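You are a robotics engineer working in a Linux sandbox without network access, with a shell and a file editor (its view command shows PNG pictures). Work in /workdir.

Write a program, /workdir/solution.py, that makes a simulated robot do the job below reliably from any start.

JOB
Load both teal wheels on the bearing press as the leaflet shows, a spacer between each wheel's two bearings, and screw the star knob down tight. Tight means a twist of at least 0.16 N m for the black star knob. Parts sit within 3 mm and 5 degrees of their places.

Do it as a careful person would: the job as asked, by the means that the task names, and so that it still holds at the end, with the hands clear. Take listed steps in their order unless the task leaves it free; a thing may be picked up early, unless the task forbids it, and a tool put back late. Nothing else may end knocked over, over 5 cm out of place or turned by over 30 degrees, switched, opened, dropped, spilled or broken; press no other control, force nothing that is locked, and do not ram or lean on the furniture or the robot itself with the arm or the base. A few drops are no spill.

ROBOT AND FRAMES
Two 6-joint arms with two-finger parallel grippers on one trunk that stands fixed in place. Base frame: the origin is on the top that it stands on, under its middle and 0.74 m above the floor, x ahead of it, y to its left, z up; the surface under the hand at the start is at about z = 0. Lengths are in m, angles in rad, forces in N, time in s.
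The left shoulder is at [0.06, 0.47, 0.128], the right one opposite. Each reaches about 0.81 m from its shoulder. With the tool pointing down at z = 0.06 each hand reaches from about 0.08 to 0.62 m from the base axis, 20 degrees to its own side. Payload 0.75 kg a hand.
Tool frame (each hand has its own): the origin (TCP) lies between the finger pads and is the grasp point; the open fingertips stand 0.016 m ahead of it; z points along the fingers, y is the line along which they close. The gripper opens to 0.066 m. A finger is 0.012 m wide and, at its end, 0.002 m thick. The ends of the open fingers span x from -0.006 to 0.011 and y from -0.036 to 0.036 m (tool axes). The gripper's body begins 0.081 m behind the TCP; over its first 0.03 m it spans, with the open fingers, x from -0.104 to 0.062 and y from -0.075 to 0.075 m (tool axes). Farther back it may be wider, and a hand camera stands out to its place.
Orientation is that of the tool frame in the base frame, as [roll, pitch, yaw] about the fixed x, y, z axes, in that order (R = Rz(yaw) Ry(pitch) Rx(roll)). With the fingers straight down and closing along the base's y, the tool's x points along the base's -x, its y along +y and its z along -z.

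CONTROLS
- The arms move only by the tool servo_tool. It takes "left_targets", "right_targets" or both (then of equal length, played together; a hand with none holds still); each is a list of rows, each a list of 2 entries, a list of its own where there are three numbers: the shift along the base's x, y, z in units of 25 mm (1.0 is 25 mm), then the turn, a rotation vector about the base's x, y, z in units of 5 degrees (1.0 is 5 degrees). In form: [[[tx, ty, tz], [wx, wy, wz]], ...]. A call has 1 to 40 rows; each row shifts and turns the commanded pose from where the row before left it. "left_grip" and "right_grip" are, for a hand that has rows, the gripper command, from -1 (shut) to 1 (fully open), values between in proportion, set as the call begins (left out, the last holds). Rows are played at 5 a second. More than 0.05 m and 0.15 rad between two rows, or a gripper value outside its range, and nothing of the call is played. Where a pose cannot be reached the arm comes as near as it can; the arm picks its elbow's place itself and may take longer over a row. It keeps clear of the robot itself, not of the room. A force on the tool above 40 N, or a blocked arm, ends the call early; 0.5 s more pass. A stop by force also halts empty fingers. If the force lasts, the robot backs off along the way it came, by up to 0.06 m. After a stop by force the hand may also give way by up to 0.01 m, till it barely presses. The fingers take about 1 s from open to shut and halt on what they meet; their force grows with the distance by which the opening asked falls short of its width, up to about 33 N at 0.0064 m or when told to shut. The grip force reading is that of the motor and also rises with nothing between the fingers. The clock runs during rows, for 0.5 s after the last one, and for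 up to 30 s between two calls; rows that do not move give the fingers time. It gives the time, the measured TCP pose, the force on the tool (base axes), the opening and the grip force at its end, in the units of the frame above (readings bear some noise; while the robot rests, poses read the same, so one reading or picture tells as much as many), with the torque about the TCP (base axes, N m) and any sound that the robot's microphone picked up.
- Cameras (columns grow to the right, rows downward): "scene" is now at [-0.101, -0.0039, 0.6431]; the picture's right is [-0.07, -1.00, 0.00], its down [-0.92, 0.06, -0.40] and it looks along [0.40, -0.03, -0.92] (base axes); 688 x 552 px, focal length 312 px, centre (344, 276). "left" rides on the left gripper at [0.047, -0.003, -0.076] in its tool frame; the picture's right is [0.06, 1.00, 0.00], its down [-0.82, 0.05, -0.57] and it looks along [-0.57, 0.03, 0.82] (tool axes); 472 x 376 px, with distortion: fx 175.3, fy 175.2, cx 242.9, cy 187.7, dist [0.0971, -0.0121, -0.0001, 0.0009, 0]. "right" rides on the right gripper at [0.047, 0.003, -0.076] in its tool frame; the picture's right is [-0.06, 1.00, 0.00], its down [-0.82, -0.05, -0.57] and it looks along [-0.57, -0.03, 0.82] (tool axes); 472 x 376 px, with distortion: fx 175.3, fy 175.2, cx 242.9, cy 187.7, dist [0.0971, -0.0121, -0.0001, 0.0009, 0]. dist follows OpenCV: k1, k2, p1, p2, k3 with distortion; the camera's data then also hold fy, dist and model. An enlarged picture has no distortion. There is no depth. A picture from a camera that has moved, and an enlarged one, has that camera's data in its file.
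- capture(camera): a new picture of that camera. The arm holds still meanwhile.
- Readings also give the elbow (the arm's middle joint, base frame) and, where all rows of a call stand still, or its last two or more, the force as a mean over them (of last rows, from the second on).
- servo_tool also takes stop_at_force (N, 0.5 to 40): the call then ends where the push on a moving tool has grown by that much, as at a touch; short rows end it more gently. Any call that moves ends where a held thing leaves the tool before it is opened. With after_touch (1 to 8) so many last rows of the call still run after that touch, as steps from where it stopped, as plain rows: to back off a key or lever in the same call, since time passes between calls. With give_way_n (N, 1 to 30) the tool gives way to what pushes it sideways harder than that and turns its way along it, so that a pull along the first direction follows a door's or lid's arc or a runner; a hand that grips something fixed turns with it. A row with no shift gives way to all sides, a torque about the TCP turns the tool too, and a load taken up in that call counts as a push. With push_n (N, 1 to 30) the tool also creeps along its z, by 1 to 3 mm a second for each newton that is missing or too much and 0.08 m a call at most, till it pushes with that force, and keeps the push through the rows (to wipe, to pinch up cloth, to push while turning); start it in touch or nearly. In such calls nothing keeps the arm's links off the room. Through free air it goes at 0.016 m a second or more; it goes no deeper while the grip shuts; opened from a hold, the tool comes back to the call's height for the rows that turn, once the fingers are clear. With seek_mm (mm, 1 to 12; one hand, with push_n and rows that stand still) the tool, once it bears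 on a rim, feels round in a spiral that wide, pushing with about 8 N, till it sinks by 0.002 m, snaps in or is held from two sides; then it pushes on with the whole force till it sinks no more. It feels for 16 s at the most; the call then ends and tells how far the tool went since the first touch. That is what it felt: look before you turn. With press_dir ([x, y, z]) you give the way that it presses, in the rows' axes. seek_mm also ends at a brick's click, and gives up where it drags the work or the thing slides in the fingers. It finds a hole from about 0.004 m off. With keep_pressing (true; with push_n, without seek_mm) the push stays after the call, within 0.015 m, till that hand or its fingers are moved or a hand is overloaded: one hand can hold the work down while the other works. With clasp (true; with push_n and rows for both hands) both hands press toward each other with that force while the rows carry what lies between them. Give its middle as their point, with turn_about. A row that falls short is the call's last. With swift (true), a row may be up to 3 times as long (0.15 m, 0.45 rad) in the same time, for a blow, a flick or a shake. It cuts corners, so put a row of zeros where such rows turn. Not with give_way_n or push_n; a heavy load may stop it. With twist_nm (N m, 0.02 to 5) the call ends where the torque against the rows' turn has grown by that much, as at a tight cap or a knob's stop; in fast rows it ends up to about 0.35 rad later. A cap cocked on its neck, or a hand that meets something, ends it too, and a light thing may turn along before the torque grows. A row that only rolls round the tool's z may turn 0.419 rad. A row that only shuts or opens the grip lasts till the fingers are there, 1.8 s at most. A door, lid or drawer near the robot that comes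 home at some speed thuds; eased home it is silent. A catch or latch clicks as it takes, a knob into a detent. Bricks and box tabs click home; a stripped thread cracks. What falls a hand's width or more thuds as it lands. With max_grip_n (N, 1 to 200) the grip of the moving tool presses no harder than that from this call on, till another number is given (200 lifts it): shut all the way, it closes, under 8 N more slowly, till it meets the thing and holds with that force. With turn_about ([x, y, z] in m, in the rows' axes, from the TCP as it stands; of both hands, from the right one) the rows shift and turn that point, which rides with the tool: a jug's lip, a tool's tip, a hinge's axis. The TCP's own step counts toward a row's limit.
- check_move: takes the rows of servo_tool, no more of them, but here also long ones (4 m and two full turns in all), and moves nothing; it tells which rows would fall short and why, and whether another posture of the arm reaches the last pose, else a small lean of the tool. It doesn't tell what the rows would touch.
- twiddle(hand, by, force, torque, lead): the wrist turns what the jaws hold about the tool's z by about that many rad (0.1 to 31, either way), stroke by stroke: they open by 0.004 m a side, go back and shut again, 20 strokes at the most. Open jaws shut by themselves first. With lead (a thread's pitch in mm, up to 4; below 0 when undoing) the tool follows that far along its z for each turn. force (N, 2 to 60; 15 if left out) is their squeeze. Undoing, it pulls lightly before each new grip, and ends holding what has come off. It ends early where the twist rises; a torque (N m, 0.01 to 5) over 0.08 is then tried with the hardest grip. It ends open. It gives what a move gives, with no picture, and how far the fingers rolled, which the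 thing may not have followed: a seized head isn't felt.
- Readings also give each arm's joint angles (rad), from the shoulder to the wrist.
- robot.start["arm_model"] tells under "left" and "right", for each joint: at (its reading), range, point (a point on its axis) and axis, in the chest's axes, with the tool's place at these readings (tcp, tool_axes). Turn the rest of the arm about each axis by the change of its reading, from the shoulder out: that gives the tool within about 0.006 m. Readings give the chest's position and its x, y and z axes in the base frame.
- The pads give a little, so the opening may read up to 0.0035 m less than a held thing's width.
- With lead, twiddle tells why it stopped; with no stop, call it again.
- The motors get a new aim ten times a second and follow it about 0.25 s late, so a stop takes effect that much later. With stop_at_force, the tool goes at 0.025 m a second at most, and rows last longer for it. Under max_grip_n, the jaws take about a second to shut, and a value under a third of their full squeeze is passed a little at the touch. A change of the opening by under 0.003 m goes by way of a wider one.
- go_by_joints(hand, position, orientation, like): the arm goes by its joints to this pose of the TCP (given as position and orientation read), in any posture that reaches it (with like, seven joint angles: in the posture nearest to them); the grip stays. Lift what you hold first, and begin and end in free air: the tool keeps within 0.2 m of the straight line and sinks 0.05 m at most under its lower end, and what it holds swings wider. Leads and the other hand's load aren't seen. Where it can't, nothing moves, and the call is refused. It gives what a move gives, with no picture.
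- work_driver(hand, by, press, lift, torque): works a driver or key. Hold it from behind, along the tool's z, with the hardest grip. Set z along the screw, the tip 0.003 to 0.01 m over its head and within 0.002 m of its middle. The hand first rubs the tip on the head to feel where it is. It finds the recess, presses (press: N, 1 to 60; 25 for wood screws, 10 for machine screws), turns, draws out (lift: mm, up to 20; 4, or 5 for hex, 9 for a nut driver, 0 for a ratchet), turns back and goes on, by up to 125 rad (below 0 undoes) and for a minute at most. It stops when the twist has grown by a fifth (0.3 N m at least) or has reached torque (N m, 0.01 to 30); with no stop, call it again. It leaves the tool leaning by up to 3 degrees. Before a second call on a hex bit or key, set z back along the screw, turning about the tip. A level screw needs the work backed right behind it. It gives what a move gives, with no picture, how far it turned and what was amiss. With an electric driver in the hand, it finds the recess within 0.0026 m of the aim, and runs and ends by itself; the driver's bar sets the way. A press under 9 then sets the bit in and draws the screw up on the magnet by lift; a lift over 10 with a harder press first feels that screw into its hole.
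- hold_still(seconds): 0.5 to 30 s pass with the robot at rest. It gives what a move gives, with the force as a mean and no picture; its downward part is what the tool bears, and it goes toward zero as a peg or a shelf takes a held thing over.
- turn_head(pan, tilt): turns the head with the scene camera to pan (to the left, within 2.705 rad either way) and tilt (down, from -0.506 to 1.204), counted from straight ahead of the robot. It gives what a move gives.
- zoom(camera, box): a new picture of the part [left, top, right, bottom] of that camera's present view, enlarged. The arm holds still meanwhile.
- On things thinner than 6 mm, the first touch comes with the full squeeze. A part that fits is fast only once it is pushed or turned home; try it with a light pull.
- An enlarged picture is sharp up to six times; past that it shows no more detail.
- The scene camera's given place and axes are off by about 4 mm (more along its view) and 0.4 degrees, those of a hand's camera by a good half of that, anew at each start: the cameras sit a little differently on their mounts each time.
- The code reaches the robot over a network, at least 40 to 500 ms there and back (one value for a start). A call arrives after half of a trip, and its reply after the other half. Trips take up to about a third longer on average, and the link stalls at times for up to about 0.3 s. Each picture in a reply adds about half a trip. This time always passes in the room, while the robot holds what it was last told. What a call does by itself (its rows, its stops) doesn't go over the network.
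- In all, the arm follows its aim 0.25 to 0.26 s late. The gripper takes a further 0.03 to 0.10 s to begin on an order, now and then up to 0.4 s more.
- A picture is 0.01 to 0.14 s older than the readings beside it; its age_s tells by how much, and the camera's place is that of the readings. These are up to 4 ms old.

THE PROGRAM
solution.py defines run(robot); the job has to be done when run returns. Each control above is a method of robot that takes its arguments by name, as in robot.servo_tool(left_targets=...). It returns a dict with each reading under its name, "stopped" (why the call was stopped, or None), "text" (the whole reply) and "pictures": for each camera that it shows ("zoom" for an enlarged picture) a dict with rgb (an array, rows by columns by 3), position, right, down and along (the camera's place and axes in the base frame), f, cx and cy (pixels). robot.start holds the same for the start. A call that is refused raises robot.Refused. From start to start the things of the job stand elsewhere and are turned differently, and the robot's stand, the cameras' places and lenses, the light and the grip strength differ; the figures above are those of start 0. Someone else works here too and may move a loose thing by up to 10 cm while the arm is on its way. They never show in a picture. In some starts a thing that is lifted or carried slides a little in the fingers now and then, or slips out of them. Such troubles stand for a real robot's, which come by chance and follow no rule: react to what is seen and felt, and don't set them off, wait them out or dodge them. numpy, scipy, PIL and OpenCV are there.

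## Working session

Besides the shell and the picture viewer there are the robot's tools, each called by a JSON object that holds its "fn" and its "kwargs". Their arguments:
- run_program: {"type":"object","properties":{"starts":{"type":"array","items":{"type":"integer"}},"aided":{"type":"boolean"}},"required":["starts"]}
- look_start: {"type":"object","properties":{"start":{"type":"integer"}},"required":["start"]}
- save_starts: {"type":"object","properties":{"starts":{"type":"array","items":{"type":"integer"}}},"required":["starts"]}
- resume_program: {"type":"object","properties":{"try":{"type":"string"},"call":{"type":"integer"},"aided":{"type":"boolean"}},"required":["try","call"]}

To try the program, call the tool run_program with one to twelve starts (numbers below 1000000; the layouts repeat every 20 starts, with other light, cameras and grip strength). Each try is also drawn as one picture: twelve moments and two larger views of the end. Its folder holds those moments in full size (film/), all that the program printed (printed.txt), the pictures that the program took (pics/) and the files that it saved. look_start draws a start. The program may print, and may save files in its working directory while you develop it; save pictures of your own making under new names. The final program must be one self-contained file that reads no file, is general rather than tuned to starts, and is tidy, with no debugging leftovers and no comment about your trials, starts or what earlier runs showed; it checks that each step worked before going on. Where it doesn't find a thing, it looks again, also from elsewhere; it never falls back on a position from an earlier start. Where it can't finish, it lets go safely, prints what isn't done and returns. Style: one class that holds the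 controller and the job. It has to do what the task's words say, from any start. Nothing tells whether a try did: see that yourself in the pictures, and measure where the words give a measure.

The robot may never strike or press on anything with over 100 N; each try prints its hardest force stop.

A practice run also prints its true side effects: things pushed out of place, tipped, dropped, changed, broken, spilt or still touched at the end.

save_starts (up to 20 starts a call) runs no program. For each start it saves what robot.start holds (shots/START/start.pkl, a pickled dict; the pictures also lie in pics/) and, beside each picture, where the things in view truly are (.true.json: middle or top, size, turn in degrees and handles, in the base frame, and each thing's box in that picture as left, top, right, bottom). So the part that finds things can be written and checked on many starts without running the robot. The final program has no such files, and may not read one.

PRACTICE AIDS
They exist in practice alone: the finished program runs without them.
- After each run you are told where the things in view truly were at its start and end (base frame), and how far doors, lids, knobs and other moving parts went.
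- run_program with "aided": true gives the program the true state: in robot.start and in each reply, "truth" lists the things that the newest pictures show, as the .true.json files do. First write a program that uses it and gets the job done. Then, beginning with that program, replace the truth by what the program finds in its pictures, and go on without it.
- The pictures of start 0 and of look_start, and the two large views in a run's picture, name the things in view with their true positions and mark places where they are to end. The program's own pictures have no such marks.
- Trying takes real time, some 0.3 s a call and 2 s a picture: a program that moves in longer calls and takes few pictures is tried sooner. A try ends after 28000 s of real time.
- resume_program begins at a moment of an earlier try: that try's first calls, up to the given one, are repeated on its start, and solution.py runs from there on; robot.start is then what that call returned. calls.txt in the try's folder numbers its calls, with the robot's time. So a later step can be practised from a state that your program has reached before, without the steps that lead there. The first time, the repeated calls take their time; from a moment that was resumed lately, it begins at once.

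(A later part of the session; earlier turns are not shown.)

{"fn": "run_program", "kwargs": {"starts": [142,144,154,157]}}

```text
start 142: the program ran to its end; ended at 1340 s after 635 calls; force stops 0; side effects: none; picture: runs/031_start142/film.png
truly, at the start (base frame, m): bearing press middle [0.317, 0.037, 0.071], turned -131.0 degrees; blue sealed bearing middle [0.256, 0.16, 0.026], turned -90.0 degrees; bearing spacer middle [0.256, 0.28, 0.027], turned -90.0 degrees; teal stunt wheel middle [0.381, 0.24, 0.042], turned -90.0 degrees; blue sealed bearing middle [0.256, 0.22, 0.026], turned -90.0 degrees; red press drift middle [0.16, 0.267, 0.007], turned 42.0 degrees; blue sealed bearing middle [0.256, -0.1, 0.026], turned -90.0 degrees; bearing spacer middle [0.256, -0.22, 0.027], turned -90.0 degrees; teal stunt wheel middle [0.381, -0.18, 0.042], turned -90.0 degrees; blue sealed bearing middle [0.256, -0.16, 0.026], turned -90.0 degrees; red press drift middle [0.277, -0.362, 0.019], turned -135.0 degrees; black star knob middle [0.331, -0.29, 0.026], turned -90.0 degrees; wheel press kit board middle [0.361, 0.03, 0.018], turned -90.0 degrees; wheel press leaflet middle [0.635, 0.09, 0.133], turned -90.0 degrees
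truly, at the end (base frame, m): bearing press middle [0.317, 0.037, 0.071], turned -131.0 degrees; blue sealed bearing middle [0.317, 0.037, 0.083], turned -138.0 degrees; bearing spacer middle [0.317, 0.037, 0.054], turned -156.0 degrees; teal stunt wheel middle [0.317, 0.037, 0.054], turned -32.0 degrees; blue sealed bearing middle [0.317, 0.037, 0.045], turned -145.0 degrees; red press drift middle [0.317, 0.038, 0.073], turned 139.0 degrees; blue sealed bearing middle [0.317, 0.037, 0.1], turned -125.0 degrees; teal stunt wheel middle [0.317, 0.038, 0.092], turned -147.0 degrees; blue sealed bearing middle [0.317, 0.037, 0.062], turned -130.0 degrees; red press drift middle [0.317, 0.038, 0.111], turned -53.0 degrees; black star knob middle [0.316, 0.037, 0.134], turned 40.0 degrees; wheel press kit board middle [0.361, 0.03, 0.018], turned -90.0 degrees; threadlock dropper middle [0.376, -0.51, 0.039], turned 90.0 degrees; grease pot middle [0.276, -0.505, 0.023], turned -100.0 degrees; purple stunt peg middle [0.466, -0.51, 0.025], turned 90.0 degrees; purple stunt peg middle [0.526, -0.505, 0.025], turned 90.0 degrees
rise <- travel <- park <- work <- experiment <- run RuntimeError: a pose is out of the arm's reach

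start 144: the program ran to its end; ended at 1159 s after 532 calls; force stops 0; side effects: none; picture: runs/031_start144/film.png
truly, at the start (base frame, m): bearing press middle [0.251, -0.02, 0.071], turned -90.0 degrees; blue sealed bearing middle [0.206, 0.11, 0.026], turned -90.0 degrees; bearing spacer middle [0.206, 0.23, 0.027], turned -90.0 degrees; teal stunt wheel middle [0.331, 0.19, 0.042], turned -90.0 degrees; blue sealed bearing middle [0.206, 0.17, 0.026], turned -90.0 degrees; red press drift middle [0.343, 0.3, 0.019], turned -92.0 degrees; blue sealed bearing middle [0.206, -0.15, 0.026], turned -90.0 degrees; bearing spacer middle [0.206, -0.27, 0.027], turned -90.0 degrees; teal stunt wheel middle [0.331, -0.23, 0.042], turned -90.0 degrees; blue sealed bearing middle [0.206, -0.21, 0.026], turned -90.0 degrees; red press drift middle [0.122, -0.329, 0.007], turned 157.0 degrees; black star knob middle [0.297, -0.348, 0.023], turned -151.0 degrees; wheel press kit board middle [0.311, -0.02, 0.018], turned -90.0 degrees; wheel press leaflet middle [0.576, -0.02, 0.133], turned -90.0 degrees
truly, at the end (base frame, m): bearing press middle [0.251, -0.019, 0.071], turned -90.0 degrees; blue sealed bearing middle [0.251, -0.019, 0.1], turned -44.0 degrees; bearing spacer middle [0.251, -0.019, 0.092], turned -139.0 degrees; teal stunt wheel middle [0.251, -0.019, 0.092], turned -39.0 degrees; blue sealed bearing middle [0.251, -0.019, 0.062], turned -136.0 degrees; red press drift middle [0.251, -0.019, 0.111], turned 4.0 degrees; blue sealed bearing middle [0.251, -0.019, 0.083], turned -135.0 degrees; bearing spacer middle [0.251, -0.019, 0.054], turned -31.0 degrees; teal stunt wheel middle [0.251, -0.02, 0.054], turned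 46.0 degrees; blue sealed bearing middle [0.251, -0.019, 0.045], turned -42.0 degrees; red press drift middle [0.251, -0.019, 0.073], turned -111.0 degrees; black star knob middle [0.251, -0.019, 0.127], turned 113.0 degrees; lube dropper middle [0.326, 0.51, 0.039], turned 90.0 degrees; threadlock dropper middle [0.326, -0.56, 0.039], turned 90.0 degrees; teal stunt peg middle [0.416, 0.51, 0.025], turned 90.0 degrees; paste pot middle [0.226, 0.515, 0.021], turned -100.0 degrees
knob is to be seen in reach.
[532 1134s] TROUBLE no knob is to be seen in reach
[532 1134s] END 10

start 154: the program ran to its end; ended at 1223 s after 619 calls; force stops 0; side effects: none; picture: runs/031_start154/film.png
truly, at the start (base frame, m): bearing press middle [0.237, 0.004, 0.071], turned -90.0 degrees; blue sealed bearing middle [0.191, 0.134, 0.026], turned -90.0 degrees; bearing spacer middle [0.191, 0.254, 0.027], turned -90.0 degrees; teal stunt wheel middle [0.316, 0.214, 0.042], turned -90.0 degrees; blue sealed bearing middle [0.191, 0.194, 0.026], turned -90.0 degrees; red press drift middle [0.275, 0.116, 0.019], turned -28.0 degrees; blue sealed bearing middle [0.192, -0.126, 0.026], turned -90.0 degrees; bearing spacer middle [0.192, -0.246, 0.027], turned -90.0 degrees; teal stunt wheel middle [0.317, -0.206, 0.042], turned -90.0 degrees; blue sealed bearing middle [0.192, -0.186, 0.026], turned -90.0 degrees; red press drift middle [0.129, -0.241, 0.015], turned -39.0 degrees; black star knob middle [0.284, -0.326, 0.022], turned -71.0 degrees; wheel press kit board middle [0.297, 0.004, 0.018], turned -90.0 degrees; wheel press leaflet middle [0.584, 0.025, 0.133], turned -88.0 degrees
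truly, at the end (base frame, m): bearing press middle [0.237, 0.004, 0.071], turned -90.0 degrees; blue sealed bearing middle [0.237, 0.004, 0.083], turned -132.0 degrees; bearing spacer middle [0.237, 0.004, 0.092], turned -140.0 degrees; teal stunt wheel middle [0.237, 0.004, 0.054], turned 137.0 degrees; blue sealed bearing middle [0.237, 0.004, 0.045], turned -134.0 degrees; red press drift middle [0.237, 0.004, 0.111], turned 8.0 degrees; blue sealed bearing middle [0.237, 0.004, 0.1], turned -134.0 degrees; teal stunt wheel middle [0.237, 0.004, 0.092], turned -141.0 degrees; blue sealed bearing middle [0.237, 0.004, 0.062], turned -131.0 degrees; black star knob middle [0.237, 0.004, 0.127], turned 48.0 degrees; threadlock dropper middle [0.326, -0.51, 0.039], turned 90.0 degrees; lube dropper middle [0.326, 0.56, 0.039], turned 90.0 degrees; grease pot middle [0.226, -0.505, 0.023], turned -100.0 degrees; purple stunt peg middle [0.416, -0.51, 0.025], turned 90.0 degrees; teal stunt peg middle [0.416, 0.56, 0.025], turned 90.0 degrees; paste pot middle [0.226, 0.565, 0.021], turned -100.0 degrees
to take the knob.
[619 1194s] TROUBLE the left hand has no way to take the knob
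[619 1194s] END 10

start 157: the program ran to its end; ended at 944 s after 484 calls; force stops 0; side effects: none; picture: runs/031_start157/film.png
truly, at the start (base frame, m): bearing press middle [0.297, 0.011, 0.071], turned -90.0 degrees; blue sealed bearing middle [0.251, 0.14, 0.026], turned -90.0 degrees; bearing spacer middle [0.25, 0.26, 0.027], turned -90.0 degrees; teal stunt wheel middle [0.375, 0.221, 0.042], turned -90.0 degrees; blue sealed bearing middle [0.25, 0.2, 0.026], turned -90.0 degrees; red press drift middle [0.41, 0.075, 0.019], turned 98.0 degrees; blue sealed bearing middle [0.253, -0.12, 0.026], turned -90.0 degrees; bearing spacer middle [0.254, -0.24, 0.027], turned -90.0 degrees; teal stunt wheel middle [0.378, -0.199, 0.042], turned -90.0 degrees; blue sealed bearing middle [0.253, -0.18, 0.026], turned -90.0 degrees; red press drift middle [0.382, -0.043, 0.019], turned -105.0 degrees; black star knob middle [0.342, -0.324, 0.022], turned 162.0 degrees; wheel press kit board middle [0.357, 0.011, 0.018], turned -90.0 degrees; wheel press leaflet middle [0.632, 0.124, 0.133], turned -89.0 degrees; grease pot middle [0.276, -0.505, 0.023], turned -100.0 degrees; threadlock dropper middle [0.376, -0.51, 0.039], turned 90.0 degrees
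truly, at the end (base frame, m): bearing press middle [0.297, 0.011, 0.071], turned -90.0 degrees; blue sealed bearing middle [0.297, 0.011, 0.1], turned -51.0 degrees; bearing spacer middle [0.297, 0.011, 0.054], turned -167.0 degrees; teal stunt wheel middle [0.297, 0.011, 0.054], turned 147.0 degrees; blue sealed bearing middle [0.297, 0.011, 0.045], turned -146.0 degrees; red press drift middle [0.297, 0.011, 0.073], turned 129.0 degrees; blue sealed bearing middle [0.297, 0.01, 0.083], turned -141.0 degrees; teal stunt wheel middle [0.296, 0.01, 0.092], turned -142.0 degrees; red press drift middle [0.382, -0.043, 0.019], turned -105.0 degrees; black star knob middle [0.342, -0.324, 0.022], turned 161.0 degrees; threadlock dropper middle [0.376, -0.51, 0.039], turned 90.0 degrees; grease pot middle [0.276, -0.505, 0.023], turned -100.0 degrees; lube dropper middle [0.376, 0.56, 0.039], turned 90.0 degrees; paste pot middle [0.276, 0.565, 0.021], turned -100.0 degrees; purple stunt peg middle [0.466, -0.51, 0.025], turned 90.0 degrees; teal stunt peg middle [0.466, 0.56, 0.025], turned 90.0 degrees
 drift is to be seen in reach.
[484 901s] TROUBLE no drift is to be seen in reach
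[484 901s] END 9
```

```bash
cd /workdir && ls && wc -l src/*.py && cat src/a_head.py src/b_motion.py
```

```text
__pycache__
build.sh
dev
m.png
m1.png
mk.py
mont.py
p.sh
pics
plot.py
res.py
runs
shots
show.py
solution.py
src
src_old
start0
t1.py
t10.py
t11.py
t12.py
t13.py
t14.py
t15.py
t16.py
t17.py
t18.py
t19.py
t2.py
t3.py
t4.py
t5.py
t6.py
t7.py
t8.py
t9.py
t_pnp.py
t_truth.py
  164 src/a_head.py
  218 src/b_motion.py
  192 src/c_vision.py
  133 src/d_survey.py
  302 src/e_job.py
  139 src/f_work.py
 1148 total
"""Loads two wheels, with their bearings, spacers and drifts, on the bearing press and tightens the knob.

The hands lean so that their cameras look straight down through the hole of the part they hold.
Each part is centred on the rod's tip by sight, led down the rod and checked where it comes to lie.
"""
import cv2
import numpy as np
from scipy import ndimage
from scipy.spatial.transform import Rotation

MM = 1e-3
DEG = np.pi / 180
UP = np.array([0.0, 0.0, 1.0])
HANDS = ("left", "right")
JOINTS = [0, 1, 3, 4, 5, 6]  # the arm's joints that move

# Colour weights: an edge is where the weighted colour drops on the way out of a shape.
LIGHT = np.array([0.5, 0.5, 0.5])
BLUE = np.array([-1.0, 0.0, 1.0])
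RED = np.array([1.0, -1.0, 0.0])
ANY = np.zeros(3)  # a change of colour either way

# The leaflet's order, and how high each part's top lies over the press's collar when it is home.
ORDER = ("bearing", "spacer", "wheel", "bearing", "drift") * 2 + ("knob",)
HOME = np.array([7, 17, 24, 24, 38, 45, 55, 62, 62, 76, 92]) * MM
ROD = 86.5 * MM  # from the collar to the rod's tip
PITCH = 1.25 * MM
LOBE = 60 * DEG  # from one of the knob's lobes to the next
TIGHT = 0.16  # N m
BOARD = np.array([320, 880, 12]) * MM
COLLAR = BOARD[2] + 30.5 * MM
FLOORS = np.array([0, 12, 22, 32]) * MM  # what a part may stand on: table, board, a peg, the press's foot


def sizes(**millimetres):
    return {kind: size * MM for kind, size in millimetres.items()}


RADIUS = sizes(wheel=54, drift=14.7, bearing=11, spacer=6.25, knob=20, peg=11)
HEIGHT = sizes(wheel=24, drift=14, bearing=7, spacer=10, knob=16)
BORE = sizes(wheel=8, drift=4.4, bearing=4.05, spacer=4.1)
LYING = sizes(wheel=52, drift=22, bearing=29, spacer=32, knob=32, peg=24)  # about how high the tops lie in the kit
WIDTH = sizes(wheel=32, drift=29.4, bearing=22, spacer=12.5, knob=35)  # between the fingers
DEPTH = sizes(wheel=9, drift=9, bearing=6, spacer=8.5, knob=10)  # of the fingertips under the top

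# How a thing's top looks from above: its tone, a radius that has it, radii that lack it and the grain (mm),
# and the least contrast that counts.
PATTERN = {
    "bearing": (lambda rgb: tint(rgb, BLUE), 7.5, (10.2, 4.8), 0.6, 0.35),
    "spacer": (lambda rgb: np.log(rgb.mean(-1) + 0.08), 5.1, (7.6, 2.8), 0.5, 0.2),
    "wheel": (lambda rgb: tint(rgb, -RED), 47, (37, 64), 2.0, 0.3),
    "drift": (lambda rgb: tint(rgb, RED), 9, (24,), 1.5, 0.6),
    "knob": (lambda rgb: -np.log(np.minimum(rgb.max(-1) + np.ptp(rgb, axis=-1), 0.4) + 0.08), 11, (27,), 1.5, 0.2),
    "hole": (lambda rgb: -np.log(rgb.mean(-1) + 0.03), 2.5, (7.5,), 0.7, 0.15),
    "collar": (lambda rgb: -np.maximum(tint(rgb, BLUE), 0), 8, (13.5, 20), 1.0, 0.06),
    "peg": (lambda rgb: tint(rgb, -BLUE), 7, (14, 20), 1.0, 0.25),
}

FINGERTIP = np.array([2.7, 0.0, 15.3]) * MM  # middle between the fingers' ends, tool axes
LEAN = 27 * DEG  # at this lean the hand's camera stands straight above the fingertips
TRAVEL = 0.19  # with the TCP this high, the hand and what it holds pass over everything
TAKE_UP = np.array([6.5, 32, 15, 5, 5, 5]) * 1e-3  # a little more than each joint's play by friction, rad


def unit(v):
    return v / np.linalg.norm(v, axis=-1, keepdims=True)


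def flat(v):
    return v * [1, 1, 0]


def turn(vector):
    return cv2.Rodrigues(np.asarray(vector, float))[0]


def turn_of(rot):
    return Rotation.from_matrix(rot).as_rotvec()


def turn_onto(a, b):
    """The least rotation that takes the unit vector a to b."""
    axis = np.cross(a, b)
    return turn(axis * np.arctan2(np.linalg.norm(axis), a @ b) / max(np.linalg.norm(axis), 1e-12))


def angle(a, b):
    return np.arccos(np.clip(a @ b, -1, 1))


def heading(azimuth):
    return np.array([np.cos(azimuth), np.sin(azimuth), 0.0])


def tool_axes(azimuth, lean):
    """Fingers down, the camera's side towards the azimuth, the wrist leaning away from it."""
    x = np.cos(lean) * heading(azimuth) + np.sin(lean) * UP
    z = np.sin(lean) * heading(azimuth) - np.cos(lean) * UP
    return np.stack([x, np.cross(z, x), z], axis=1)


def tint(rgb, colour):
    return rgb @ colour / (rgb.mean(-1) + 0.15)


def crossing(rays):
    """The point nearest to all the rays, each given as (eye, a point on it)."""
    across = [np.eye(3) - np.outer(unit(point - eye), unit(point - eye)) for eye, point in rays]
    return np.linalg.solve(sum(across), sum(m @ eye for m, (eye, _) in zip(across, rays)))


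def at_height(eye, point, z):
    return eye + (point - eye) * (z - eye[2]) / (point[2] - eye[2])


def plane(around, ticks_x, ticks_y):
    return around + np.stack(np.meshgrid(ticks_x, ticks_y, [0.0], indexing="ij"), axis=-1)[:, :, 0]


def project(view, points):
    seen = (points - view["eye"]) @ view["axes"]
    xy = seen[..., :2] / np.maximum(seen[..., 2:], 1e-3)
    r2 = np.minimum((xy ** 2).sum(-1, keepdims=True), 4)
    return view["centre"] + view["f"] * xy * (1 + r2 * (view["dist"][0] + r2 * view["dist"][1]))


def sample(image, pixels):
    u, v = np.moveaxis(pixels.astype(np.float32), -1, 0)
    return cv2.remap(image, u, v, cv2.INTER_LINEAR, borderMode=cv2.BORDER_REPLICATE)


def in_picture(view, pixels):
    return ((pixels > 2) & (pixels < np.array(view["image"].shape[1::-1]) - 3)).all(-1)


def arc(radius, z, colour, count=48, start=0.0, sweep=2 * np.pi):
    """Edge points (place, direction, colour) round a part's axis; lengths in mm."""
    a = start + (np.arange(count) + 0.5) * sweep / count
    out = np.stack([np.cos(a), np.sin(a), 0 * a], axis=1)
    return np.hstack([(radius * out + z * UP) * MM, np.cross(UP, out), np.tile(colour, (count, 1))])


def line(a, b, colour, count):
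    """Edge points from a to b (mm), the shape lying to the left."""
    a, b = np.asarray(a, float), np.asarray(b, float)
    places = a + np.linspace(0.12, 0.88, count)[:, None] * (b - a)
    return np.hstack([places * MM, np.tile(unit(b - a), (count, 1)), np.tile(colour, (count, 1))])


def prism(place, top, radius=0.0, half=(0, 0), yaw=0.0):
    """An upright obstacle: a box with these half sides, widened by a radius."""
    return [place[0], place[1], top, radius, half[0], half[1], yaw]


def gripper_points(gap):
    """Points on the gripper in its own axes, each with the room it should be given."""
    points = [[2.7 + side * (6 + 0.33 * s), sign * (gap / 2 / MM + 2 + 0.42 * s), 16 - s, 3]
              for s in (0, 4, 8, 14, 22, 32, 44) for side in (-1, 0, 1) for sign in (-1, 1)]
    points += [[x, y, -70, 14] for x in np.linspace(-45, 62, 5) for y in np.linspace(-82, 82, 8)]
    points += [[x, y, z, 14] for x in np.linspace(-135, -60, 4) for y in (-25, 0, 25) for z in (-95, -130, -165)]
    points += [[0, 0, z, 55] for z in (-140, -180, -220)]
    return np.array(points) * MM


class WheelPress:
    """Controller and job. A pose is (position, axes); a part's pose is that of the middle of its top."""

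    def __init__(self, robot):
        self.robot = robot
        self.state = robot.start
        self.scene = robot.start["pictures"]["scene"]
        self.level = {hand: np.eye(3) for hand in HANDS}  # turns the tool's axes as read into the true ones
        self.kit_level = {}  # the level that holds over the kit
        self.rod = {}  # for each hand: the rod's tip as it sees it, the level there, and how far off to aim
        self.things = []  # what lies about: kind, place and axes
        self.press, self.board = None, None
        self.loaded = 0  # how many parts are on the rod
        self.hand, self.hold = None, None  # the hand that took the next part, and that part's pose in its axes
        self.tried = []  # hand, place and azimuth of the grasps tried for the next part
        self.aim = {}  # the joint angles at which the present command lets each arm come to rest
        self.arm, self.mount = {}, {}
        for hand in HANDS:
            model = robot.start["arm_model"][hand]
            chest = np.array(robot.start["chest position"])
            self.arm[hand] = {
                "at": np.array(model["at"])[JOINTS],
                "range": np.array(model["range"])[JOINTS],
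                "point": np.array(model["point"])[JOINTS] + chest,
                "axis": unit(np.array(model["axis"])[JOINTS]),
                "tcp": np.array(model["tcp"]) + chest,
                "axes": turn(turn_of(np.array(model["tool_axes"]).T)),
            }
            place, axes = self.reading(hand)
            eye, eye_axes = self.camera_pose(robot.start["pictures"][hand])
            self.mount[hand] = {"told": axes.T @ (eye - place), "eye": axes.T @ (eye - place), "axes": axes.T @ eye_axes}
            self.aim[hand] = self.joints(hand)

    # ---------------------------------------------------------------- kinematics

    def call(self, name, **arguments):
        reply = getattr(self.robot, name)(**arguments)
        if "left_position" in reply:
            self.state = reply
        return reply

    def reading(self, hand):
        return (np.array(self.state[hand + "_position"]),
                Rotation.from_euler("xyz", self.state[hand + "_orientation"]).as_matrix())

    def pose(self, hand):
        place, axes = self.reading(hand)
        return place, self.level[hand] @ axes

    def gap(self, hand):
        return self.state[hand + "_finger_gap"]

    def shoulder(self, hand):
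        return self.arm[hand]["point"][1]

    def forward(self, hand, joints):
        """The tool's pose as it would be read at these joint angles, and the arm's Jacobian."""
        arm = self.arm[hand]
        rot, move, axes, points = np.eye(3), np.zeros(3), [], []
        for axis, point, change in zip(arm["axis"], arm["point"], joints - arm["at"]):
            axes.append(rot @ axis)
            points.append(rot @ point + move)
            step = turn(axis * change)
            move, rot = move + rot @ (point - step @ point), rot @ step
        place = rot @ arm["tcp"] + move
        return place, rot @ arm["axes"], np.hstack([np.cross(axes, place - np.array(points)), axes]).T

    def inverse(self, hand, place, axes, joints):
        """Joint angles near the given ones for a pose as read, and how far they miss it."""
        joints = np.array(joints, float)
        for _ in range(30):
            here, here_axes, jacobian = self.forward(hand, joints)
            miss = np.r_[place - here, turn_of(axes @ here_axes.T)]
            if np.abs(miss).max() < 1e-6:
                break
            step = np.linalg.solve(jacobian.T @ jacobian + 1e-6 * np.eye(6), jacobian.T @ miss)
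            joints += step * min(1, 0.5 / np.abs(step).max())
        return joints, np.abs(miss).max()

    def joints(self, hand):
        return self.inverse(hand, *self.reading(hand), np.array(self.state[hand + "_joint angles"])[JOINTS])[0]

    def posture(self, hand, place, axes, near=None):
        """Joint angles for a true pose, with the wrist unflipped; None where the arm can't take it."""
        axes = self.level[hand].T @ axes
        arm = self.arm[hand]
        if near is None:
            out = flat(place - 0.2 * axes[:, 2] - self.shoulder(hand))
            swing = np.arctan2(out[1], out[0])
            roll = np.angle(np.exp(1j * (np.arctan2(-axes[1, 0], -axes[0, 0]) - swing)))
            near = np.array([swing, 0.3, 1.2, 0, 1.6, -roll])
            near[[0, 5]] *= arm["axis"][0, 2]
        joints, miss = self.inverse(hand, place, axes, near)
        inside = (joints > arm["range"][:, 0] + 0.06) & (joints < arm["range"][:, 1] - 0.06)
        return joints if miss < 1e-4 and inside.all() else None

    # ---------------------------------------------------------------- motion

    def aimed_pose(self, hand):
        place, axes, _ = self.forward(hand, self.aim[hand])
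        return place, self.level[hand] @ axes

    def rows(self, hand, path, heights=()):
        """The rows for a list of joint angles; heights replace those of the path's first poses."""
        place, axes, _ = self.forward(hand, self.aim[hand])
        rows = []
        for index, joints in enumerate(path):
            new_place, new_axes, _ = self.forward(hand, joints)
            if index < len(heights):
                new_place[2] = heights[index]
            rows.append([((new_place - place) / 0.025).tolist(), (turn_of(new_axes @ axes.T) / (5 * DEG)).tolist()])
            place, axes = new_place, new_axes
        return rows

    def play(self, hand, path, heights=(), gap=None, **options):
        """Leads the arm along a path; returns whether it ran to the end."""
        rows = self.rows(hand, path, heights)
        if gap is not None:
            options[hand + "_grip"] = float(np.clip(gap / 0.033 - 1, -1, 1))
        for first in range(0, len(rows), 40):
            if self.call("servo_tool", **{hand + "_targets": rows[first:first + 40]}, **options)["stopped"]:
                self.aim[hand] = self.joints(hand)
                return False
        self.aim[hand] = path[-1]
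        return True

    def sweep(self, hand, start, end):
        """An eased path between two postures, and heights that change evenly along it."""
        poses = [self.forward(hand, joints) for joints in np.linspace(start, end, 9)]
        rows = 8 * max(max(np.linalg.norm(b[0] - a[0]) / 0.035, np.linalg.norm(turn_of(b[1] @ a[1].T)) / 0.12)
                       for a, b in zip(poses, poses[1:]))
        pace = np.r_[0.5, np.ones(int(rows + 0.5)), 0.5]
        share = np.cumsum(pace) / pace.sum()
        return [start + s * (end - start) for s in share], poses[0][0][2] + share * (poses[-1][0][2] - poses[0][0][2])

    def reach_for(self, hand, place, axes):
        here, here_axes = self.aimed_pose(hand)
        nearby = np.linalg.norm(place - here) < 0.12 and np.linalg.norm(turn_of(axes @ here_axes.T)) < 0.3
        joints = self.posture(hand, place, axes, self.aim[hand] if nearby else None)
        if joints is None:
            raise RuntimeError("a pose is out of the arm's reach")
        return joints

    def move(self, hand, place, axes=None, within=None, gap=None):
        """Goes to a pose through free air, and again till the TCP reads within a distance of it sideways.
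        Every joint ends the move turning as in a descent, so that friction always acts alike."""
        axes = self.aimed_pose(hand)[1] if axes is None else axes
        joints = self.reach_for(hand, place, axes)
        descent = np.linalg.solve(self.forward(hand, joints)[2], [0, 0, -1, 0, 0, 0])
        back = TAKE_UP * np.where(descent > -0.2, 1, -1)
        for _ in range(4):
            far = np.abs(joints - self.aim[hand]).max() > 0.15
            path, heights = self.sweep(hand, self.aim[hand], joints - back)
            if within:
                path += [joints - share * back for share in (1, 0.5, 0.15, 0, 0)]
            if not self.play(hand, path, heights, gap):
                raise RuntimeError("the arm was stopped on its way")
            if not within:
                return
            miss = self.pose(hand)[0] - place
            self.aim[hand] = joints + (self.joints(hand) - joints) * (1 if far or np.linalg.norm(miss) > 3 * MM else 0.6)
            if np.linalg.norm(flat(miss)) < within and abs(miss[2]) < within + 1.5 * MM:
                return

    def follow(self, hand, places, axes, **options):
        """Leads the TCP through places, one a row. Returns whether it ran through."""
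        path = [self.aim[hand]]
        for place in places:
            path.append(self.posture(hand, place, axes, path[-1]))
            if path[-1] is None:
                raise RuntimeError("a pose is out of the arm's reach")
        return self.play(hand, path[1:] + path[-1:], **options)

    def glide(self, hand, way, speed, touch=None):
        """A straight move; with touch, it ends where the force grows by that much. Returns whether it ran through."""
        place, axes = self.aimed_pose(hand)
        places = np.linspace(place, place + way, int(np.linalg.norm(way) / (0.2 * speed)) + 2)[1:]
        return self.follow(hand, places, axes, **({"stop_at_force": touch} if touch else {}))

    def grip(self, hand, gap):
        self.play(hand, [self.aim[hand]] * 5, gap=gap)

    def rise(self, hand):
        climb = TRAVEL - self.pose(hand)[0][2]
        if climb > 0.03 and not self.glide(hand, UP * (climb + 0.01), 0.1):
            raise RuntimeError("the hand was stopped as it rose")

    def detour(self, hand, joints):
        """The postures to pass on the way to another, so that wide turns are made clear of pole and leaflet."""
        rolls = self.aim[hand][5], joints[5]
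        if np.ptp(rolls) < 1.2:
            return []
        middle = np.array([0.25, 0.5 * self.shoulder(hand)[1], TRAVEL + 0.04])
        return [np.r_[self.reach_for(hand, middle, tool_axes(np.pi, 0))[:5], roll] for roll in rolls]

    def travel(self, hand, place, axes, within=None, gap=None):
        """Goes to a pose by way of the free air over the bench."""
        self.rise(hand)
        above = np.r_[place[:2], max(place[2], TRAVEL)]
        for joints in self.detour(hand, self.reach_for(hand, above, axes)):
            if not self.play(hand, *self.sweep(hand, self.aim[hand], joints)):
                raise RuntimeError("the arm was stopped on its way")
        self.move(hand, above, axes, gap=gap)
        if within:
            self.move(hand, place, axes, within)

    def allowed(self, hand, postures):
        """Whether the arm keeps clear of the robot itself as it travels to the first posture and on to the others."""
        stops = [self.aim[hand], *self.detour(hand, postures[0]), *postures]
        path = [joints for a, b in zip(stops, stops[1:]) for joints in np.linspace(a, b, 7)[1:]]
        return "every row is in reach" in self.call("check_move", **{hand + "_targets": self.rows(hand, path)})["text"]

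    def park(self, hand):
        side = np.sign(self.shoulder(hand)[1])
        place = np.array([0.33, 0.44 * side, 0.24])
        if np.linalg.norm(self.pose(hand)[0] - place) > 0.04:
            self.travel(hand, place, tool_axes(0.6 * side, LEAN))
```

```bash
cd /workdir && cat src/c_vision.py
```

```text
    # ---------------------------------------------------------------- seeing

    @staticmethod
    def camera_pose(picture):
        axes = np.stack([picture["right"], picture["down"], picture["along"]], axis=1)
        return np.array(picture["position"], float), turn(turn_of(axes))

    def view_of(self, camera, picture, tool=None):
        """A picture with its camera's true pose; that of a hand also tells the tool's pose."""
        eye, axes = self.camera_pose(picture)
        if camera in HANDS:
            mount = self.mount[camera]
            if tool is None:
                read = axes @ mount["axes"].T
                tool = eye - read @ mount["told"], self.level[camera] @ read
            eye, axes = tool[0] + tool[1] @ mount["eye"], tool[1] @ mount["axes"]
        return {"picture": picture, "image": picture["rgb"].astype(np.float32) / 255, "eye": eye, "axes": axes,
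                "tool": tool, "f": picture["f"], "centre": np.array([picture["cx"], picture["cy"]]) - 0.5,
                "dist": picture.get("dist", (0, 0))}

    def look(self, camera, point, radius):
        """An enlarged picture of all within a radius of a point."""
        if camera in HANDS:
            whole = self.view_of(camera, self.robot.start["pictures"][camera], self.pose(camera))
        else:
            whole = self.view_of(camera, self.scene)
        size = np.array(whole["image"].shape[1::-1])
        across = whole["axes"].T[:2] * radius
        corners = project(whole, point + np.vstack([across, -across]))
        half = size / 2 * np.clip((np.ptp(corners, axis=0) / size).max(), 1 / 6, 0.9)
        middle = np.clip(corners.mean(0), half, size - half)
        reply = self.call("zoom", camera=camera, box=np.r_[middle - half, middle + half].tolist())
        return self.view_of(camera, reply["pictures"]["zoom"])

    @staticmethod
    def outline(kind, eye):
        """The edges that a thing shows to an eye at this place in its own frame."""
        if kind == "bearing":
            return np.vstack([arc(9.0, 0, BLUE), arc(6.0, 0, -BLUE, 36)])
        if kind == "spacer":
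            return np.vstack([arc(6.25, -0.15, LIGHT), arc(4.45, -0.25, -LIGHT, 32)])
        if kind == "wheel":
            return np.vstack([arc(40.0, -0.4, RED, 64), arc(16.0, 0, LIGHT, 32)])
        if kind == "collar":
            return arc(10.5, -0.2, -BLUE)
        if kind == "drift":
            top, hole, depth, colour = arc(14.7, -0.2, RED, 60), arc(5.1, 0, ANY, 24), 13.6 * MM, RED
        else:
            star = [radius * heading((60 * lobe + a) * DEG)
                    for lobe in range(6) for radius, a in ((19.2, 0), (18.1, 9), (14.7, 30), (18.1, 51))]
            top = np.vstack([line(p, q, ANY, round(np.linalg.norm(q - p) / 1.6)) for p, q in zip(star, star[1:] + star[:1])])
            hole, depth, colour = arc(4.6, 0, -LIGHT, 24), 10.7 * MM, -LIGHT
        # Where a side shows, the outline runs along its foot, and its top edge lies within the shape.
        side = ((eye - top[:, :3]) * np.cross(top[:, 3:6], UP)).sum(1) > 0
        foot, brow = top[side], top[side]
        foot[:, 2] -= depth
        foot[:, 6:], brow[:, 6:] = colour, ANY
        seen = foot[:, :3] + (eye - foot[:, :3]) * depth / (eye[2] + depth)
        rim = top[:, :2].astype(np.float32) * 1000
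        clear = np.array([cv2.pointPolygonTest(rim, tuple(p[:2] * 1000), True) for p in seen])
        return np.vstack([top[~side], foot[clear < 0], brow[clear < -1], hole])

    @staticmethod
    def find_edges(view, points, tangents, colours, reach):
        """For each model point: pixels to the best edge across it, its strength, and pixels per metre."""
        pixels = project(view, points)
        slopes = np.stack([(project(view, points + 1e-5 * e) - pixels) / 1e-5 for e in np.eye(3)], axis=-1)
        along = unit(np.einsum("nij,nj->ni", slopes, tangents))
        out = along[:, ::-1] * [-1, 1]
        steps = np.arange(-reach - 1, reach + 1.01, 0.5)
        track = pixels[:, None] + steps[None, :, None] * out[:, None]
        profile = sum(sample(view["image"], track + side * along[:, None]) for side in (-1.5, 0, 1.5)) / 3
        change = -2 * ndimage.gaussian_filter1d(profile, 1.6, axis=1, order=1, mode="nearest")
        drop = np.where(colours.any(1)[:, None], np.einsum("nsc,nc->ns", change, colours), np.linalg.norm(change, axis=2))
        peaks = (drop[:, 2:-2] >= drop[:, 1:-3]) & (drop[:, 2:-2] > drop[:, 3:-1])
        merit = peaks * drop[:, 2:-2] * (1 - 0.3 * (steps[2:-2] / reach) ** 2)
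        best, row = merit.argmax(1) + 2, np.arange(len(points))
        a, b, c = drop[row, best - 1], drop[row, best], drop[row, best + 1]
        offset = steps[best] + np.clip(0.25 * (a - c) / np.minimum(a - 2 * b + c, -1e-9), -0.25, 0.25)
        return offset, b * (merit.max(1) > 0) * in_picture(view, pixels), np.einsum("ni,nij->nj", out, slopes)

    def fit(self, view, shape, place, axes, reach=12, loose=(5, 5, 5), tilt=10, twist=0.1):
        """Draws a shape's edges onto those in a picture. Loose (mm), tilt and twist (degrees) say how
        far it may be from the given pose. Returns the pose and the share of its edges that were found."""
        spread = np.r_[np.array(loose) * MM, tilt * DEG, tilt * DEG, twist * DEG]
        moved, start = np.zeros(6), axes
        faint = 0.03 if isinstance(shape, str) and shape != "knob" else 0.015  # dark things have weak edges
        for reach in [max(2, round(reach * share)) for share in (1, 0.7, 0.45, 0.3, 0.15, 0)]:
            edges = self.outline(shape, axes.T @ (view["eye"] - place)) if isinstance(shape, str) else shape
            levers = edges[:, :3] @ axes.T
            offset, strength, slope = self.find_edges(view, place + levers, edges[:, 3:6] @ axes.T, edges[:, 6:], reach)
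            effect = np.hstack([slope, np.cross(levers, slope) @ start]) * spread
            step = np.zeros(6)
            for width in reach * np.array([1.6, 1.0, 0.7, 0.5]):
                weight = np.clip(strength / faint, 0, 1) ** 2 * np.clip(1 - ((offset - effect @ step) / width) ** 2, 0, 1) ** 2
                noise = reach / 2
                step = np.linalg.solve(effect.T @ (effect * weight[:, None]) + noise ** 2 * np.eye(6),
                                       effect.T @ (weight * offset) - noise ** 2 * moved)
            moved += step
            place = place + (step * spread)[:3]
            axes = turn(start @ (step * spread)[3:]) @ axes
        return place, axes, np.mean((strength > 0.5 * faint) & (np.abs(offset - effect @ step) < 1))

    def search(self, view, kind, around, span):
        """Places at the height of a point, and within a span of it, that look like a thing's top; best first."""
        tone, on, off, grain, least = PATTERN[kind]
        cell = grain * MM
        pad = int(max(off) * MM / cell) + 2
        ticks = [np.arange(-int(s / cell) - pad, int(s / cell) + pad + 1) * cell for s in np.broadcast_to(span, 2)]
        grid = plane(around, *ticks)
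        pixels = project(view, grid)
        scale = view["f"] * cell / np.linalg.norm(view["eye"] - around)
        top = tone(sample(cv2.GaussianBlur(view["image"], (0, 0), max(0.5 * scale, 0.3)), pixels)).astype(np.float32)
        top[~in_picture(view, pixels)] = np.nan

        def ring(radius, direction):
            i, j = pad + np.round(radius * MM / cell * heading(direction)[:2]).astype(int)
            return top[i:i + top.shape[0] - 2 * pad, j:j + top.shape[1] - 2 * pad]

        contrasts = [ring(on, a) - np.max([ring(radius, a) for radius in off], axis=0) for a in np.arange(16) * np.pi / 8]
        score = np.sort(np.nan_to_num(contrasts), axis=0)[3:10].mean(0)
        peaks = np.argwhere((score == ndimage.maximum_filter(score, 2 * int(on * MM / cell) + 1)) & (score > least))
        peaks = sorted(peaks, key=lambda ij: -score[tuple(ij)])
        return [(grid[i + pad, j + pad], score[i, j]) for i, j in peaks]

    def examine(self, view, kind, place, axes=np.eye(3)):
        """The pose that best explains the thing at a place, upright or leaning, and the share of its edges found."""
        reach = 0.25 * min(RADIUS[kind], 0.02 + 0.02 * (kind == "wheel")) * view["f"] / np.linalg.norm(view["eye"] - place) + 3
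        starts, places = [axes], [place]
        if kind != "spacer":
            starts += [np.eye(3)] + [turn(heading(a) * 28 * DEG) for a in np.arange(6) * np.pi / 3]
        if kind == "knob":
            starts = [axes @ turn(UP * twist * DEG) for axes in starts for twist in (0, 20, 40)]
            places = [hole for hole, _ in self.search(view, "hole", place, 0.016)[:1]] or places
        options = {"loose": (10, 10, 15), "tilt": 2 if kind == "spacer" else 20, "twist": 20 if kind == "knob" else 0.1}
        best = max((self.fit(view, kind, place, axes, reach, **options) for place in places for axes in starts),
                   key=lambda found: found[2] + 0.08 * (found[1][2, 2] > np.cos(6 * DEG)))
        return self.fit(view, kind, *best[:2], reach / 2, **options)

    def calibrate_camera(self, hand):
        """Finds where the hand's camera truly sits, from the open fingertips in its picture."""
        place, axes = self.pose(hand)
        view = self.look(hand, place + axes @ FINGERTIP, 0.04)
        y = self.gap(hand) / 2 / MM - 0.2
        corners = np.array([[11.1, y + 7.6, 0.3], [7.55, y + 2.2, 15.3], [7.55, y, 15.3], [-2.15, y, 15.3], [-6.9, y + 1.3, 0.3]])
        pairs = [(0, 1), (2, 3), (3, 4)]
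        edges = np.vstack([line(corners[a], corners[b], -LIGHT, 14) for a, b in pairs]
                          + [line(corners[b] * [1, -1, 1], corners[a] * [1, -1, 1], -LIGHT, 14) for a, b in pairs])
        place, axes = view["tool"]
        found, _, share = self.fit(view, edges, place, axes, reach=30, loose=(4, 4, 4), tilt=0.05)
        if share > 0.6:
            self.mount[hand]["eye"] = self.mount[hand]["eye"] - axes.T @ (found - place)
        return share > 0.6

    def find_tip(self, view, guess, span, hole=None):
        """The rod's tip within a span of a guess and at its height, and how clearly it shows.
        With hole (kind and place of a held part), only what shows through that part's bore counts."""
        cell, pad = 0.1 * MM, 50
        half = int(span / cell) + pad
        ticks = np.arange(-half, half + 1) * cell
        grid = plane(guess, ticks, ticks)
        top = np.log(sample(view["image"], project(view, grid)) + 0.15).transpose(2, 0, 1).copy()
        clear = np.ones(grid.shape[:2], np.float32)
        sight = view["eye"] - guess
        if hole:
            kind, place = hole
            for middle in (place, place - HEIGHT[kind] * UP):
                passing = grid + (view["eye"] - grid) * (middle - guess)[2] / sight[2]
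                clear *= np.linalg.norm(passing - middle, axis=-1) < BORE[kind] - 0.35 * MM
        gx, gy = (ndimage.gaussian_filter(top, (0, 1, 1), order=order) for order in ((0, 1, 0), (0, 0, 1)))
        score = 0
        for a in np.arange(40) * np.pi / 20:
            x, y = heading(a)[:2].astype(np.float32)
            across, along = x * gx + y * gy, x * gy - y * gx
            skew = 1.5 * np.abs(along).max(0)
            # The cone below the flat end is darker, in some colour, than both that end and what lies behind.
            for radius, depth, step in ((3.1 * MM, 0, -across), (3.9 * MM, 2 * MM, across)):
                edge = np.maximum(step.max(0), -0.5 * step.min(0))
                edge = np.tanh(np.maximum(edge - skew, 0) / 0.036) * clear
                spot = radius * heading(a) * (1 - depth / sight[2]) + sight * depth / sight[2]
                i, j = np.clip(pad + np.round(spot[:2] / cell).astype(int), 0, 2 * pad)
                score = score + edge[i:i + len(ticks) - 2 * pad, j:j + len(ticks) - 2 * pad] / 80
        i, j = np.unravel_index(score.argmax(), score.shape)
        return grid[i + pad, j + pad], score[i, j]

    @staticmethod
    def spoke_azimuth(view, place):
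        a = np.arange(120) * np.pi / 60
        ring = np.stack([np.cos(a), np.sin(a), 0 * a], axis=1) * np.array([23, 26, 29])[:, None, None] * MM
        gold = (sample(view["image"], project(view, place - 5.5 * MM * UP + ring)) @ [1, 0.5, -1]).mean(0)
        return np.angle(gold @ np.exp(4j * a)) / 4
```

```bash
cd /workdir && cat src/d_survey.py
```

```text
    # ---------------------------------------------------------------- the bench

    def survey(self):
        """Parks the hands and maps board, press and loose things with the scene camera."""
        for hand in HANDS:
            self.park(hand)
        self.scene = self.call("capture", camera="scene")["pictures"]["scene"]
        whole = self.view_of("scene", self.scene)
        self.map_bench(whole)
        hits = []
        for x in (0.15, 0.38):
            for y in (-0.33, 0, 0.33):
                view = self.look("scene", np.array([x, y, 0.02]), 0.16)
                for rank, kind in enumerate(LYING):
                    hits += [(rank, -score, kind, place, view)
                             for place, score in self.search(view, kind, np.array([x, y, LYING[kind]]), (0.12, 0.17))]
        self.things = []
        rod = self.press["place"] + np.outer(np.linspace(0, ROD, 12), UP)
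        rod = np.array([at_height(whole["eye"], point, 0.03) for point in rod])
        for _, _, kind, place, view in sorted(hits, key=lambda hit: hit[:2]):
            stack = 0.065 if self.loaded > 2 else 0.02
            if (np.linalg.norm(flat(rod - place), axis=1).min() < stack or abs(place[1]) > 0.485
                    or place[0] > self.board[0] + BOARD[0] / 2 - 0.015
                    or any(np.linalg.norm(flat(place - other["place"])) < RADIUS[other["kind"]] + 0.008
                           for other in self.things)):
                continue
            axes = np.eye(3)
            if kind in ("drift", "knob"):
                found, axes, share = self.examine(view, kind, place)
                if share < 0.45:
                    continue
                place = at_height(view["eye"], found, place[2])
            self.things.append({"kind": kind, "place": place, "axes": axes})

    def map_bench(self, view):
        """Finds the grey board on the wooden table, and the press's blue foot."""
        xs, ys = np.arange(0.05, 0.5, 0.002), np.arange(-0.55, 0.55, 0.002)
        grid = plane(np.zeros(3), xs, ys)
        yellow = tint(sample(view["image"], project(view, grid + BOARD[2] * UP)), -BLUE)
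        middle = yellow[:, abs(ys) < 0.3]
        grey = yellow < (np.median(middle[:15]) + np.median(middle[80:190])) / 2
        near = np.argmax(grey[:, abs(ys) < 0.3].mean(1) > 0.5)
        across = ys[grey[near + 5:near + 120].mean(0) > 0.75]
        self.board = np.array([xs[near] + BOARD[0] / 2, np.median(across), BOARD[2]])
        top = sample(view["image"], project(view, grid + 0.028 * UP))
        cold = (tint(top, BLUE) > 0.25) & (grid[..., 0] < xs[near] + BOARD[0])  # the foot, and the wheels on it
        blue = ndimage.binary_opening(cold & (tint(top, BLUE + RED) > 0.12), iterations=2)
        labels, _ = ndimage.label(ndimage.binary_dilation(ndimage.binary_opening(cold, iterations=2), iterations=5))
        if not blue.any():
            raise RuntimeError("the press isn't to be seen")
        foot = blue & (labels == 1 + np.bincount(labels[blue])[1:].argmax())
        middle, sides, yaw = cv2.minAreaRect(grid[foot][:, :2].astype(np.float32))
        self.press = {"place": np.r_[middle, COLLAR], "half": np.array(sides) / 2, "yaw": yaw * DEG}

    def obstacles(self, target=None, offset=np.zeros(3)):
        """All that stands on the bench but the target, moved by the offset of a hand's view from the map."""
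        press, board = self.press, self.board
        stack = COLLAR + HOME[self.loaded - 1] if self.loaded else 0
        prisms = [prism(board, BOARD[2], half=BOARD[:2] / 2),
                  prism(board + [BOARD[0] / 2 + 0.11, 0, 0], 0.27, half=(0.1, 0.22)),
                  prism(press["place"], 0.032, half=press["half"], yaw=press["yaw"]),
                  prism(press["place"], COLLAR + ROD, 0.006),
                  prism(press["place"], stack, RADIUS["wheel" if self.loaded > 2 else "bearing"])]
        prisms += [prism(thing["place"], thing["place"][2] + 0.004, RADIUS[thing["kind"]])
                   for thing in self.things if thing is not target]
        prisms = np.array(prisms)
        prisms[:, :2] += offset[:2]
        fixed = [prism((0, 0), 0, 2.0), prism((-0.02, 0), 0.7, 0.05)]
        for side in (-1, 1):
            fixed += [prism((0.06, 0.47 * side), 0.03, 0.11), prism((0.06, 0.47 * side), 0.2, 0.07),
                      prism((0.4, 0.6 * side), 0.11, half=(0.25, 0.11))]
        return np.vstack([prisms, fixed])

    @staticmethod
    def crowding(points, room, prisms):
        """How far points, each with the room it should have, reach into the obstacles; summed over those."""
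        x, y, top, radius, half_x, half_y, yaw = prisms.T[:, :, None]
        dx, dy = points[:, 0] - x, points[:, 1] - y
        u, v = abs(dx * np.cos(yaw) + dy * np.sin(yaw)) - half_x, abs(dy * np.cos(yaw) - dx * np.sin(yaw)) - half_y
        beside = np.hypot(np.maximum(u, 0), np.maximum(v, 0)) + np.minimum(np.maximum(u, v), 0) - radius
        return np.maximum(room - np.maximum(beside, points[:, 2] - top), 0).max(1).sum()

    def outward(self, hand, place):
        """The azimuth for the camera that suits the wrist best at a place."""
        out = place - self.shoulder(hand)
        return np.arctan2(out[1], out[0]) + 0.5 * np.sign(self.shoulder(hand)[1])

    @staticmethod
    def grasp_point(kind, lean):
        """Where the middle of a part's top is to lie, in the tool's axes."""
        point = FINGERTIP + DEPTH[kind] * tool_axes(0, lean).T @ UP
        return point if lean else point * UP  # on the wrist's axis, to be turned

    @staticmethod
    def lookout(thing, tool):
        """Where the TCP stands to look at a thing from above and a little aside."""
        axis = thing["axes"][:, 2]
        forward = tool[:, 2] - (tool[:, 2] @ axis) * axis
        return thing["place"] - tool @ FINGERTIP + 0.06 * axis - 0.1 * forward

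    def grasps(self, hand, thing, lean, prisms, near=None):
        """Yields (cost, azimuth, tool axes, postures on the way) for the grasps in the arm's reach;
        first those with the most room, the least turning and no failure behind them."""
        kind, place, axes = thing["kind"], thing["place"], thing["axes"]
        tilt = turn_onto(UP, axes[:, 2])
        near = self.outward(hand, place) if near is None else near
        own = tilt.T @ axes[:, 0]
        start, count = {"wheel": (np.arctan2(own[1], own[0]) + np.pi / 4, 4),
                        "knob": (np.arctan2(own[1], own[0]), 6)}.get(kind, (near, 24))
        closing, wide = gripper_points(WIDTH[kind] + 0.012), gripper_points(0.066)
        failed = [azimuth for who, where, azimuth in self.tried if who == hand and np.linalg.norm(flat(where - place)) < 0.025]
        choices = []
        for azimuth in start + np.arange(count) * 2 * np.pi / count:
            tool = tilt @ tool_axes(azimuth, lean)
            tcp = place - tool @ self.grasp_point(kind, lean)
            points = np.vstack([tcp + closing[:, :3] @ tool.T, self.lookout(thing, tool) + wide[:, :3] @ tool.T])
            cost = (self.crowding(points, np.tile(wide[:, 3], 2), prisms) / MM + 6 * abs(tool[2, 1])
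                    + angle(heading(azimuth), heading(near)) + 10 * max(angle(tool[:, 2], -UP) - LEAN, 0)
                    + sum(2 + 3 * (angle(heading(azimuth), heading(other)) < 0.6) for other in failed))
            choices.append((cost + 10 * np.linalg.norm(flat(place - self.shoulder(hand))), azimuth, tool, tcp))
        for cost, azimuth, tool, tcp in sorted(choices, key=lambda choice: choice[0]):
            postures = [self.posture(hand, spot, tool)
                        for spot in (np.r_[tcp[:2], TRAVEL + 0.015], self.lookout(thing, tool), tcp - 0.008 * UP)]
            if all(joints is not None and abs(joints[5]) < 2.9 and joints[2] < 2.7 for joints in postures):
                yield cost, azimuth, tool, postures

    def plan_grasp(self, hand, thing, lean, prisms, near=None):
        """Azimuth and tool axes of the best grasp that the robot's own body allows."""
        for _, azimuth, tool, postures in self.grasps(hand, thing, lean, prisms, near):
            if self.allowed(hand, postures):
                return azimuth, tool
        raise RuntimeError(f"the {hand} hand has no way to take the {thing['kind']}")
```

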